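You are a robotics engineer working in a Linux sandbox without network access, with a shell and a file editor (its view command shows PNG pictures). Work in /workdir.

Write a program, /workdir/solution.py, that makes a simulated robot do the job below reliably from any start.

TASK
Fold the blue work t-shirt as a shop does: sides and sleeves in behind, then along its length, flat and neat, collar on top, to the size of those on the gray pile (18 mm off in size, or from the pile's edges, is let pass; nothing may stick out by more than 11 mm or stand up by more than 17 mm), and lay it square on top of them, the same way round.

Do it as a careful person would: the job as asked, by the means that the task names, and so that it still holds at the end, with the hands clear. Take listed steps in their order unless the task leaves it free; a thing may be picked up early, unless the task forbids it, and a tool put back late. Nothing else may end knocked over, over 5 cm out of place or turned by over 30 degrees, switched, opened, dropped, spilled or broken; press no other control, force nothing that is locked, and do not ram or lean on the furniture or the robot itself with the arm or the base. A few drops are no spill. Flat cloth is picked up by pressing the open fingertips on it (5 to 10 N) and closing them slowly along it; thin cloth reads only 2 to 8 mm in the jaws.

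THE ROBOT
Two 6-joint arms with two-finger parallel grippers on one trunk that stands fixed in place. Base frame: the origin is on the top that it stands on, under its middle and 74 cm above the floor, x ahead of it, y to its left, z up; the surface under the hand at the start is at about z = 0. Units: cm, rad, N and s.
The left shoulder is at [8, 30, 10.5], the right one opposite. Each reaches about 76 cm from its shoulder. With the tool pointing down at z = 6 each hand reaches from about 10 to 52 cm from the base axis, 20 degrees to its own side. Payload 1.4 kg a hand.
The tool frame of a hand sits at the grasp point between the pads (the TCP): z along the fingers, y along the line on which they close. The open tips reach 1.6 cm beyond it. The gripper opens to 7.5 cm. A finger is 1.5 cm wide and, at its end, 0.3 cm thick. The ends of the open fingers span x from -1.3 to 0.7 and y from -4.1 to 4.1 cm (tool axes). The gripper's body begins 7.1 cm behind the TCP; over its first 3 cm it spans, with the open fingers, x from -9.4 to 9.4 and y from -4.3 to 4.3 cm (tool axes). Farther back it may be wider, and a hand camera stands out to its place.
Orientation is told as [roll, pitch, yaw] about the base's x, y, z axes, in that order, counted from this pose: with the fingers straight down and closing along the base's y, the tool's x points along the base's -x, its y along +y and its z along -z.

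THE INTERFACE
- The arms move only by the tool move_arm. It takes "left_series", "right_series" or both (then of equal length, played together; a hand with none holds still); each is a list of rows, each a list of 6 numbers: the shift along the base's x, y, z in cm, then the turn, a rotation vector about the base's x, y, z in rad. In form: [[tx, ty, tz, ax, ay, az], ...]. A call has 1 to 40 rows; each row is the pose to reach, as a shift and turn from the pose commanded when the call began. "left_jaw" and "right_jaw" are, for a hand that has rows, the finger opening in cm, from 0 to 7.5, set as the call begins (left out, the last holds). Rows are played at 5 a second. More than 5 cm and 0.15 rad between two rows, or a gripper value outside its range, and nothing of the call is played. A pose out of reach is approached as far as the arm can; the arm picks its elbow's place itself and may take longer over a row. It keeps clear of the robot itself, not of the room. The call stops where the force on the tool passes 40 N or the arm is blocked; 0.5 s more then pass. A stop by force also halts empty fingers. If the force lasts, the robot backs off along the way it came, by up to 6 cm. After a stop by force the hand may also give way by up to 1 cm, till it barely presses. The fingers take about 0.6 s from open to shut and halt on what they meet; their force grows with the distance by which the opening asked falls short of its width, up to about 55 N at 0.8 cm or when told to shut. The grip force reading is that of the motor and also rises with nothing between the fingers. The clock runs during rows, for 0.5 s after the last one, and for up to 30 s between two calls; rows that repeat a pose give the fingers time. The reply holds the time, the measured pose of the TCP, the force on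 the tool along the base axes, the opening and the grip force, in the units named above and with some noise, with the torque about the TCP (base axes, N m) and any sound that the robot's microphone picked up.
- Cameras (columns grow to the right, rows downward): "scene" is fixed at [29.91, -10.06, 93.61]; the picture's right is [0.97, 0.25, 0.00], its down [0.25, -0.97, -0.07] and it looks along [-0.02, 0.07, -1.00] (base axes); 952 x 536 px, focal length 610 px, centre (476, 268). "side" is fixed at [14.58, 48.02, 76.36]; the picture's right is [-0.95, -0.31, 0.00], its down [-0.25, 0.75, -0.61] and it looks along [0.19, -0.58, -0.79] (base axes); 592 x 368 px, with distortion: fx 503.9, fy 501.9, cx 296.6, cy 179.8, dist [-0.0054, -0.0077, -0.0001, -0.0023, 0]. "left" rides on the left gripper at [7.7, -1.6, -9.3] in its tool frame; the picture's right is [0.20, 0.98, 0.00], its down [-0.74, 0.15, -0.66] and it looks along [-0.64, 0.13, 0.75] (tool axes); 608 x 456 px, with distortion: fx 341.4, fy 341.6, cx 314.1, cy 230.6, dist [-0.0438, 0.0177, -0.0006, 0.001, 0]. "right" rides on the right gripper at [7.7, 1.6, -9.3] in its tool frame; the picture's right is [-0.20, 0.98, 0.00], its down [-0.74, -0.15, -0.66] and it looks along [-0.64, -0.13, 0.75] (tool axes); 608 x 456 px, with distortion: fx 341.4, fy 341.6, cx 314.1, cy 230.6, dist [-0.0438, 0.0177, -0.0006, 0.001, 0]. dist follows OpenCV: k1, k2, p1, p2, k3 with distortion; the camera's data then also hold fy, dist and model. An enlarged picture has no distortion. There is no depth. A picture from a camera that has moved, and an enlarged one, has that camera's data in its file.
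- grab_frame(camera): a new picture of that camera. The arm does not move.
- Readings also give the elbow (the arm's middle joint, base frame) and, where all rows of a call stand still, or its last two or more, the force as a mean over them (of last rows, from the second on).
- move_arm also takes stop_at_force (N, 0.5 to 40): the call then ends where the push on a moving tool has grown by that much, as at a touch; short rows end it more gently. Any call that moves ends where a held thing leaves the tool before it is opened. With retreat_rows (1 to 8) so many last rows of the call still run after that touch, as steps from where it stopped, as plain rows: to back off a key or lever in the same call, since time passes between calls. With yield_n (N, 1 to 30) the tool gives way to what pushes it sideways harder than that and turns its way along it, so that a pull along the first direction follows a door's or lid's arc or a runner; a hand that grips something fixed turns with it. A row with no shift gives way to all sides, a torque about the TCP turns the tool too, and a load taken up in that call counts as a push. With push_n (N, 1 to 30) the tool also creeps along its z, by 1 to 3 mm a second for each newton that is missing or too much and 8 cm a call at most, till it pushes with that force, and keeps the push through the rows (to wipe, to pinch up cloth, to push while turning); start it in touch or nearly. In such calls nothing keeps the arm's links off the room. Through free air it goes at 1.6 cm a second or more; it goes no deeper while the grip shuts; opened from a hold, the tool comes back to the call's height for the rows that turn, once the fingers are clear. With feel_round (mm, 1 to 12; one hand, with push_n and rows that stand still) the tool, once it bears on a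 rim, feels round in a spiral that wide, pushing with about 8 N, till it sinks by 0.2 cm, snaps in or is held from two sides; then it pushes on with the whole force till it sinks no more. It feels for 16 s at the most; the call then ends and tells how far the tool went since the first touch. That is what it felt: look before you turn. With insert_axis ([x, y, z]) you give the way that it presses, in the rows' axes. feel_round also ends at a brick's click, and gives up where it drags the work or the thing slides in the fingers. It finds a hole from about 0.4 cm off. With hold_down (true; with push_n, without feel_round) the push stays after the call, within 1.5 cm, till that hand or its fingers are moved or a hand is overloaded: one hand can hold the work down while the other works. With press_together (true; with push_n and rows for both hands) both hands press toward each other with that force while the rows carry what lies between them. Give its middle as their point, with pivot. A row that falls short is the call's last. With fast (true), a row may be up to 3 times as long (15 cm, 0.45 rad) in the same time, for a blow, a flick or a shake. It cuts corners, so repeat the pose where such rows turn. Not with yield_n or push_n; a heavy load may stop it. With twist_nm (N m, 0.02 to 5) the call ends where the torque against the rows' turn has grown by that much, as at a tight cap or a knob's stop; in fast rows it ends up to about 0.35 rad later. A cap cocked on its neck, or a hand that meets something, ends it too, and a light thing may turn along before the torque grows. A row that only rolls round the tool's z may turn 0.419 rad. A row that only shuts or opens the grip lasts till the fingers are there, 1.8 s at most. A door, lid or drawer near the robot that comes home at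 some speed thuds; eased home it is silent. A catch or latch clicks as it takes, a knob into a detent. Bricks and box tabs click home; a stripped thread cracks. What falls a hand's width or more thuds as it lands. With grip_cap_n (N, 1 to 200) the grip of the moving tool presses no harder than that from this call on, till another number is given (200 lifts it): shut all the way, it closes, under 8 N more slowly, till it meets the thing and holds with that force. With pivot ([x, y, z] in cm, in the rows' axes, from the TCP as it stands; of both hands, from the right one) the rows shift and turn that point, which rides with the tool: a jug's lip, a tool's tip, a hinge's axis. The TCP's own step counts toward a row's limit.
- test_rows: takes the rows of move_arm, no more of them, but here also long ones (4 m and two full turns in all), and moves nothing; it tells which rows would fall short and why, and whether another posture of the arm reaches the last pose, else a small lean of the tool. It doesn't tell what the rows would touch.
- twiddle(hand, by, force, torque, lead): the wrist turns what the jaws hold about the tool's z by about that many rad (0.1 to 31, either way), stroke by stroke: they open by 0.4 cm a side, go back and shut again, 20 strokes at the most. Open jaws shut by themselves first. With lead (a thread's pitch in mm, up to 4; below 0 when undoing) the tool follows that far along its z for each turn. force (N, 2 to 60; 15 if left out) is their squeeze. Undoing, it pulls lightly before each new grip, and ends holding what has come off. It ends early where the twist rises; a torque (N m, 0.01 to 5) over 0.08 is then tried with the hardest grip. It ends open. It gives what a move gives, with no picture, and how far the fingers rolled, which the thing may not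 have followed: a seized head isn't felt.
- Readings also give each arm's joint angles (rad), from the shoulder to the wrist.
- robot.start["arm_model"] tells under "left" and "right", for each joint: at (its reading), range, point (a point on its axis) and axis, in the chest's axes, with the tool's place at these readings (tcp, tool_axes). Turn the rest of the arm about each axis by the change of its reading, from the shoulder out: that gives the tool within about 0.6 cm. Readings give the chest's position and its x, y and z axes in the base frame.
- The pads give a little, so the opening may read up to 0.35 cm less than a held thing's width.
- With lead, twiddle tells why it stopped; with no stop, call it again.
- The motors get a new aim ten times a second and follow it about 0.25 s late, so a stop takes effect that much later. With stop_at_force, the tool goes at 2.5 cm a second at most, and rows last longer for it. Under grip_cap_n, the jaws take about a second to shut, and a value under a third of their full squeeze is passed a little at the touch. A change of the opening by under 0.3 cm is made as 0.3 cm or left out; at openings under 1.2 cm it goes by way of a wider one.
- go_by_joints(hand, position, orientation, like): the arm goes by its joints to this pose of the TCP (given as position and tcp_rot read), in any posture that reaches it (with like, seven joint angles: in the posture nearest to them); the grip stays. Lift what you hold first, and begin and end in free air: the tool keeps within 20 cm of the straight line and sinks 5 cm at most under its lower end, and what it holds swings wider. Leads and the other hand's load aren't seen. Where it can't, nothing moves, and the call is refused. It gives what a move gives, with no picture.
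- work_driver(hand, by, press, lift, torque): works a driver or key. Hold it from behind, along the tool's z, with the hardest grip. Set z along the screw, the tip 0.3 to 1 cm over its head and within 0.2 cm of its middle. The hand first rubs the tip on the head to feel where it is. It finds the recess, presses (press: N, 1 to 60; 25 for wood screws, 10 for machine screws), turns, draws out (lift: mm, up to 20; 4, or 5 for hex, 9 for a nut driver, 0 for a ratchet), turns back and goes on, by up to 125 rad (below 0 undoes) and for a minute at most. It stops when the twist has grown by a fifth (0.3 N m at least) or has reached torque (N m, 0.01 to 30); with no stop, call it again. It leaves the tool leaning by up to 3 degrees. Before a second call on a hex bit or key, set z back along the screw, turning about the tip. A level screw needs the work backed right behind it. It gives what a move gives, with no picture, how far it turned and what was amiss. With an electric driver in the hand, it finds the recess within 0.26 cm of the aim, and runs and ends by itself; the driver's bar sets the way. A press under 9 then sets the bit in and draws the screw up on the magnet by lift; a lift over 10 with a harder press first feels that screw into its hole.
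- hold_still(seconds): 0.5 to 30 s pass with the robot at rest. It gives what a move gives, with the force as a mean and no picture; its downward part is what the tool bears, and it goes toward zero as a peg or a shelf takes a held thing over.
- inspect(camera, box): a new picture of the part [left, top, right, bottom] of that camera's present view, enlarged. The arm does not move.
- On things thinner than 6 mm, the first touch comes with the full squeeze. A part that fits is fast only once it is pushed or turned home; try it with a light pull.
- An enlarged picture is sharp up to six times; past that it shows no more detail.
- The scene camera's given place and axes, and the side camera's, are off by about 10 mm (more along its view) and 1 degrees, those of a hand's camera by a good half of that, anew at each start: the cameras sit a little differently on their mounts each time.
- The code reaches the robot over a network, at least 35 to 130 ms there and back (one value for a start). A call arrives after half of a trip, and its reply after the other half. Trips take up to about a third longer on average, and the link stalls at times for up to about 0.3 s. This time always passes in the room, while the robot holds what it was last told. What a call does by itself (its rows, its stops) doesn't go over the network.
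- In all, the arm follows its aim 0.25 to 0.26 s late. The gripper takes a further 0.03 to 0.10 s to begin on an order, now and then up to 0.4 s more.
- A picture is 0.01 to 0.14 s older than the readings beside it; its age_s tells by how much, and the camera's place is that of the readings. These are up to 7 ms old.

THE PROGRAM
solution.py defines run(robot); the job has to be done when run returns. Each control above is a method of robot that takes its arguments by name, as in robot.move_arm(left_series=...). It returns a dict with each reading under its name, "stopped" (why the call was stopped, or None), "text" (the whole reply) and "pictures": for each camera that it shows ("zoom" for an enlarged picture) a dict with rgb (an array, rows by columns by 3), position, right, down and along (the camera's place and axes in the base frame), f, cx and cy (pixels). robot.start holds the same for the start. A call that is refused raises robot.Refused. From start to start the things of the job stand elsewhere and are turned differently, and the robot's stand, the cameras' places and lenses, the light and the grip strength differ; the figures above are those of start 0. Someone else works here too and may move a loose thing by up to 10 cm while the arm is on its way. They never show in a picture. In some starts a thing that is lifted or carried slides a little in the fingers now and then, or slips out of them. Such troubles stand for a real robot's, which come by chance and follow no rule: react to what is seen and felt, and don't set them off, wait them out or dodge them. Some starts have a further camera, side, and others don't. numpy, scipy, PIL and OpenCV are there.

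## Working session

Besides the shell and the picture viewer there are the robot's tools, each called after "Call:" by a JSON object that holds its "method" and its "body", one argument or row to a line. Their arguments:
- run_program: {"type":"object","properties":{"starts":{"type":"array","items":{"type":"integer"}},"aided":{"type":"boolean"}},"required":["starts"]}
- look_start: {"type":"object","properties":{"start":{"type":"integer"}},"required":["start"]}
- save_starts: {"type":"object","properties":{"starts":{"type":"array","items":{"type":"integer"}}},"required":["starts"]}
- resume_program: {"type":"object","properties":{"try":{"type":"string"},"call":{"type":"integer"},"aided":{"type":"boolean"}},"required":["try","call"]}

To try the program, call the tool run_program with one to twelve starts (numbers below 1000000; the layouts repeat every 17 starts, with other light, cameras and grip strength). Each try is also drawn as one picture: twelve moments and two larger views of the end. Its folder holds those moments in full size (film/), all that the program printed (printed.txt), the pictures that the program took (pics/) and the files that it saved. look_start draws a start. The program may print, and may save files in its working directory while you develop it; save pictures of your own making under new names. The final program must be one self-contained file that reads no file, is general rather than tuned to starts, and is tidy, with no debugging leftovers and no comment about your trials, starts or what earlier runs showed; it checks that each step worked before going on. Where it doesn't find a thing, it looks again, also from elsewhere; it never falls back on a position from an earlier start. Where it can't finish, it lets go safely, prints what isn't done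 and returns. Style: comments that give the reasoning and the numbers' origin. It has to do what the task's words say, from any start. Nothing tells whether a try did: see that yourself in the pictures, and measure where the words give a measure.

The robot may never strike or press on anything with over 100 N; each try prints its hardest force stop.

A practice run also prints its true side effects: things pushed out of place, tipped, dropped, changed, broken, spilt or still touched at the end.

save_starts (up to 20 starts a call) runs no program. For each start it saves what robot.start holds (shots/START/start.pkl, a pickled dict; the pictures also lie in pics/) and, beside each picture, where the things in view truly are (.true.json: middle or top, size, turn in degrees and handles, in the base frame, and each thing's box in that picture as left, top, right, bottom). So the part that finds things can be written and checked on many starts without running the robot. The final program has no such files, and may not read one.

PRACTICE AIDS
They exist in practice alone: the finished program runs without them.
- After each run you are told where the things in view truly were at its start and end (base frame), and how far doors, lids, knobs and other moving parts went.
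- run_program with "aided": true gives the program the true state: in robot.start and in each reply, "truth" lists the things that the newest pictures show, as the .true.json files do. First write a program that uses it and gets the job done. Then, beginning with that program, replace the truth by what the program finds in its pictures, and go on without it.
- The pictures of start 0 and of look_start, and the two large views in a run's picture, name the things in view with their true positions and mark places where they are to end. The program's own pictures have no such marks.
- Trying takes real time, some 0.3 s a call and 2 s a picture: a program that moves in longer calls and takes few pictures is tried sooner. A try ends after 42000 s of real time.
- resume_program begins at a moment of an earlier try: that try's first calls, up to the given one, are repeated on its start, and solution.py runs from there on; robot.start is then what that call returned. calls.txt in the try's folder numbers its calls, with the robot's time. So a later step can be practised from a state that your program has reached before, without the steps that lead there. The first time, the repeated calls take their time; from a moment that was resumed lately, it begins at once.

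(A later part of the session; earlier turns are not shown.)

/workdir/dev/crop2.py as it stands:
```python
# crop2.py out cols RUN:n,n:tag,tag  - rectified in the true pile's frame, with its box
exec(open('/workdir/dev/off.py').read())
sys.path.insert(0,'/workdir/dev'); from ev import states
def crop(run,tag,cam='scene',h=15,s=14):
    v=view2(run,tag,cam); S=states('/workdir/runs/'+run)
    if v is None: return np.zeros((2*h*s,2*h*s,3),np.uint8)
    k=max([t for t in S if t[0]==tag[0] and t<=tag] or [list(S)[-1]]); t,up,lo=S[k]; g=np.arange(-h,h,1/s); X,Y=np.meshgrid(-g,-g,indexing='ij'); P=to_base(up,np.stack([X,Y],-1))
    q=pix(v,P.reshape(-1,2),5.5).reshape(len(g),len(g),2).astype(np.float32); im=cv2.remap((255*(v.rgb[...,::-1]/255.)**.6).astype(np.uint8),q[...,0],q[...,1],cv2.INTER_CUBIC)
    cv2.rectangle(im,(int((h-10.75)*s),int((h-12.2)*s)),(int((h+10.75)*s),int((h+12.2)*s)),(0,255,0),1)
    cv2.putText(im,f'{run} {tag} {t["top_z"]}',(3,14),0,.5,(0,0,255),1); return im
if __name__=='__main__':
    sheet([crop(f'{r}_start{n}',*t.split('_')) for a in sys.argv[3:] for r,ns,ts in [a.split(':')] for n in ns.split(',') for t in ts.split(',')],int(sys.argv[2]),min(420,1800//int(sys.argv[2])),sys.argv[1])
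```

```bash
cd /workdir; timeout 200 python3 dev/fx.py 031; ls runs/031_start0/*.jpg | xargs -n1 basename | tr '\n' ' '; grep TRUTH runs/031_start0/log.txt | tail -1; cat dev/ev.py | head -40; cat dev/off.py
```

```text
          wsh wfold   ysh yfold necky neckx foldx  hemx hemdx  hemw  hemy   slw   slx  top0   top  btop  bslw  judge
  0      22.5  18.1   1.1  -0.4   0.4 -10.6  12.4  -8.3   4.9  16.0   4.3   8.7  -4.4   7.7   7.6   2.1  12.3 [-0.3 -1.1  1.3  1.6] 110111 
  1      23.3  17.5   2.3   0.5   3.1 -11.5  11.2 -11.8   1.6  17.0   2.2   5.5  -5.2   8.0   7.4   2.5  11.0 [ 0.3 -0.5  0.3  2.6] 011011 
  2      22.4  18.2   0.0   0.2  -0.4 -11.4  11.1 -10.6   0.8  12.4   1.0   5.3  -5.6   8.9   7.5   2.1  11.0 [-0.3  0.3  0.6  0.6] 101101 
  3      22.2  17.2   1.0   0.5   1.9 -10.3  13.0  -9.5   0.2   9.9   1.1   7.8  -4.4   7.9   7.2   2.7   9.5 [-0.8 -0.4  1.6  1.3] 010110 
  4      22.3  17.9   1.9   0.3   1.5 -12.5   9.9 -12.1   1.3  10.2   3.4   5.6  -6.2   8.4   7.5   2.8   8.2 [ 0.5 -1.4 -0.4  1.6] 001011 
  5      19.8  17.2   0.3  -0.4   1.4 -10.2  12.7 -10.1  -0.2   8.0   0.9   7.2  -4.0   8.5   7.7   2.3  11.0 [-1.2 -0.5  1.5  0.4] 000101 
  7      21.7  16.7   0.2  -0.2  -0.9 -11.5  11.2 -11.5   0.5   9.0   0.4   7.2  -6.7   7.9   7.5   2.6   7.4 [ 0.3  0.5 -0.0  0.9] 100010 
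  8      24.3  17.0  -0.3  -0.6  -1.7 -11.2  12.3  -9.3   0.8  15.8   2.8   6.1  -6.4   8.3   7.6   2.4  10.7 [ 0.1  2.6  1.4 -0.1] 110001 
 10      23.1  17.1  -0.7  -0.9   0.1 -11.2  12.1 -11.6   0.6  12.8  -1.8   3.4  -6.1   7.5   7.2   2.7   4.5 [-0.9  2.1  1.1 -0.3] 111000 
 12      22.0  17.0   0.5  -0.0  -0.1 -11.2  11.7 -10.7   1.1   9.6   1.1   6.4  -5.4   8.2   7.7   2.7   9.1 [-0.1  0.0  0.5  0.9] 011100 
 13      20.0  18.3   0.5   0.2   0.9 -11.1  11.9 -11.3  -1.3  13.5   1.7   6.4  -4.1   8.1   7.6   2.4   9.2 [-0.2 -0.1  0.5  1.0] 101110 
 14      19.6  17.0   0.5  -0.5   0.2 -11.7  11.4 -10.7   2.7   9.0   2.0   9.1  -4.5   7.6   7.2   2.7   7.4 [ 0.1 -0.9  0.3  0.2] 000000 
mean     21.9  17.4   0.6  -0.1   0.5 -11.2  11.7 -10.6   1.1  11.9   1.6   6.6  -5.3   8.1   7.5   2.5   9.3
sd        1.4   0.5   0.8   0.4   1.3   0.6   0.8   1.1   1.5   3.0   1.5   1.5   0.9   0.4   0.2   0.2   2.1
f0        0.8   0.3  -0.9  -0.4  -1.6   0.1   0.2   0.3  -0.0   2.6  -0.4  -0.8  -0.6  -0.0   0.0  -0.2  -0.2
f1        1.9  -0.2   0.1  -0.1   0.2   0.4   0.8   0.8   0.9   3.2   0.1  -0.5  -0.2  -0.3  -0.1   0.0   0.5
f2        0.5   0.5   0.3   0.3   0.7  -0.6  -0.8  -1.5  -0.8   1.3  -0.6  -2.3  -0.3   0.2   0.0   0.1  -0.9
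f3       -0.9   0.5  -0.1   0.2   0.3   0.8   0.8   1.1  -0.4  -0.7   0.2   0.8   1.2   0.3   0.2  -0.2   2.2
f4        0.1   0.4   1.1   0.5   1.2  -0.1  -0.3  -0.3   0.2   1.3   1.2   0.6   0.2  -0.2  -0.0   0.0   0.7
f5        1.0   0.4   0.6   0.1   0.4  -0.1  -0.3   0.5   0.9   2.6   1.7  -0.3  -0.1   0.4   0.1  -0.3   2.9
a01_scene.jpg a02_scene.jpg a03_scene.jpg b01_scene.jpg b02_scene.jpg b03_scene.jpg c01_scene.jpg c02_scene.jpg c03_scene.jpg c04_scene.jpg c05_scene.jpg c06_scene.jpg c07_scene.jpg e01_scene.jpg e02_scene.jpg e03_scene.jpg e04_scene.jpg e04_side.jpg g01_scene.jpg g02_scene.jpg g03_scene.jpg g04_scene.jpg q01_scene.jpg q02_left.jpg q03_scene.jpg q04_scene.jpg s01_scene.jpg s02_left.jpg s02_right.jpg s02_scene.jpg s03_left.jpg s03_right.jpg s03_scene.jpg z01_scene.jpg z01_side.jpg   TRUTH z01 113 {"centre": [41.6, 13.6, 5.3], "corners": [[53.1, 21.1, 5.5], [32.5, 26.3, 4.1], [29.5, 4.0, 4.6], [51.6, 3.1, 6.0]], "top_z": 7.6, "own_corners": [[29.0, 10.5, 5.0], [35.0, 26.1, 2.8], [34.3, 10.5, 5.4], [37.0, 19.0, 5.3]], "lies_open": 0.27, "neck": [29.5, 14.5, 4.4]}
# ev.py RUN [tag] : blue against the true pile
import re,sys,glob,json,numpy as np
np.set_printoptions(suppress=True,precision=1,linewidth=220,sign=' ',floatmode='fixed')
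def frame(a): return np.array([[np.cos(a),np.sin(a)],[-np.sin(a),np.cos(a)]])
def states(run):
    up=lo=None;out={};last=None
    for l in open(run+'/log.txt'):
        m=re.match(r'  TRUTH (\w+) \d+ (.*)',l)
        if m: last=m[1]; out[last]=[json.loads(m[2]),up,lo]
        m=re.match(r'  PILE (\w+) (\[.*\]) (.*)',l)
        if m:
            c=json.loads(m[2]); p=np.r_[c[:2],np.radians(float(m[3]))]
            if c[2]>2: up=p
            else: lo=p
            if m[1]==last: out[last][1:]=up,lo
    return out
if __name__=='__main__':
  for run in sorted(glob.glob(f'/workdir/runs/{sys.argv[1]}_start*'),key=lambda r:int(r.split('start')[1])):
    S=states(run)
    for tag in S:
        if not re.match(sys.argv[2] if len(sys.argv)>2 else 'z01',tag): continue
        t,up,lo=S[tag]; F=frame(up[2]); C=(np.array(t['corners'])[:,:2]-up[:2])@F.T; O=(np.array(t['own_corners'])[:2,:2]-up[:2])@F.T; n=(np.array(t['neck'][:2])-up[:2])@F.T
        C=C[np.lexsort((-np.sign(C[:,1]),np.sign(C[:,0])))]; M=np.sign(C); L=C-C.mean(0); a=np.degrees(np.arctan2((M[:,0]*L[:,1]-M[:,1]*L[:,0]).sum(),(M*L).sum()))
        h=[s for s in S.values() if s[1] is not None and s[2] is not None][0]
        print('%3s'%run.split('start')[1],tag,'sh',C[0],C[1],'fold',C[2],C[3],'neck',n,'hem',O[:,0],'c',(np.array(t['centre'][:2])-up[:2])@F.T,'a %4.1f'%a,'top',t['top_z'],'| home %.1f %.1f %3.0f'%(np.linalg.norm(up[:2]-h[1][:2]),np.linalg.norm(lo[:2]-h[2][:2]),np.degrees(up[2]-h[1][2])),'lo',(lo[:2]-up[:2])@F.T,'%.0f'%np.degrees(lo[2]-up[2]))
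# offline harness for the perception in src/
import sys,json,glob,os,time,re,pickle
exec(''.join(open(f).read() for f in sorted(glob.glob('/workdir/src/[123]_*.py'))))
np.set_printoptions(suppress=True,precision=2,linewidth=200)
def truth0(n): return sum([json.load(open(f))['things'] for f in sorted(glob.glob(f'/workdir/shots/{n}/pics/000_*.true.json'))],[])
def tblue(T): return [t for t in T if 'blue' in t['name']][0]
def tshirt(T):
    c=np.array(tblue(T)['own_corners'])[:,:2]; f=heading(c[0]-c[1])+np.pi/2; return np.r_[(c[0]+c[1])/2-48.15*unit(f),f]
def tpile(T):
    t=[t for t in T if 'gray' in t['name'] and t['centre'][2]>2]; return np.r_[t[0]['centre'][:2],rad(t[0]['yaw']-90)] if t else None
def mkview(p,o,cam):
    tips=[];tools=[];balls=[]
    for i,h in enumerate(HANDS):
        M=Rotation.from_euler('xyz',o[h+'_tcp_rot']); R=M.as_matrix()@DOWN; tip=np.array(o[h+'_position'])+TIP*R[:,2]; tips.append(tip); tools.append(R)
        balls.append(arm_shape(i,np.r_[tip,M.as_euler('ZXY')*[1,1,-1]],np.zeros(5))[1])
    if cam=='scene': v=View(p,balls)
    else: i=HANDS.index(cam); v=View(p,balls,i,tips[i],tools[i],o[cam+'_gripper_width'])
    v.truth=p.get('truth') or []; v.rgb=p['rgb']; v.tips=tips; return v
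def view(run,tag,cam,cal=None):
    f=f'/workdir/runs/{run}/{tag}_{cam}'
    if not os.path.exists(f+'.json'): return None
    p=json.load(open(f+'.json')); p['rgb']=cv2.imread(f+'.jpg')[...,::-1]; v=mkview(p,p['read'],cam)
    if cal is not None: v.correct(cal[1],cal[2])
    return v
def view0(n):
    o=pickle.load(open(f'/workdir/shots/{n}/start.pkl','rb')); return mkview(o['pictures']['scene'],o,'scene')
def diff(a,b): return None if a is None or b is None else np.r_[to_own(b,a[:2]),np.degrees(wrap(a[2]-b[2]))]
def pix(v,P,z):
    s=v.sights_to(np.asarray(P,float).reshape(-1,2),z); s=np.c_[np.clip(s[:,:2],-1.5,1.5),np.ones(len(s))]
    return cv2.projectPoints(s,np.zeros(3),np.zeros(3),v.lens,v.distortion)[0][:,0] if len(s) else np.zeros((0,2))
def canvas(v): return np.ascontiguousarray((255*(v.rgb[...,::-1]/255.)**.7).astype(np.uint8))
def dots(im,v,P,z,c,r=1):
    for q in pix(v,P,z): cv2.circle(im,(int(round(q[0])),int(round(q[1]))),r,c,-1)
def poly(im,v,P,z,c):
    P=np.asarray(P,float); P=np.vstack([np.linspace(a,b,6) for a,b in zip(P,np.roll(P,-1,0))]); cv2.polylines(im,[np.round(pix(v,P,z)*4).astype(np.int32)],True,c,1,cv2.LINE_AA,2)
def sheet(ims,cols,w,out='/tmp/m.png'):
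    ims=[cv2.resize(i,(w,int(i.shape[0]*w/i.shape[1])),interpolation=cv2.INTER_AREA) for i in ims]; h=max(i.shape[0] for i in ims); ims=[np.pad(i,((0,h-i.shape[0]),(0,0),(0,0))) for i in ims]
    while len(ims)%cols: ims.append(0*ims[0])
    cv2.imwrite(out,np.vstack([np.hstack(ims[i:i+cols]) for i in range(0,len(ims),cols)]))
def view2(d,tag,cam):
    f=f'{d}/{tag}_{cam}' if d.startswith('/') else f'/workdir/runs/{d}/{tag}_{cam}'
    if not os.path.exists(f+'.json'): return None
    p=json.load(open(f+'.json')); p['rgb']=cv2.imread(f+'.jpg')[...,::-1]; v=mkview(p,p['read'],'scene' if cam=='side' else cam); v.name=f.split('/')[-2][4:]+' '+tag
    return v if cam=='side' else v.correct(np.array(p['mounts']),np.array(p['slack']))
```

```bash
cd /workdir; timeout 200 python3 dev/crop2.py /tmp/m.png 6 031:0,1,2,3,4,5,7,8,10,12,13,14:g04,e04
```

```text
(no output)
```

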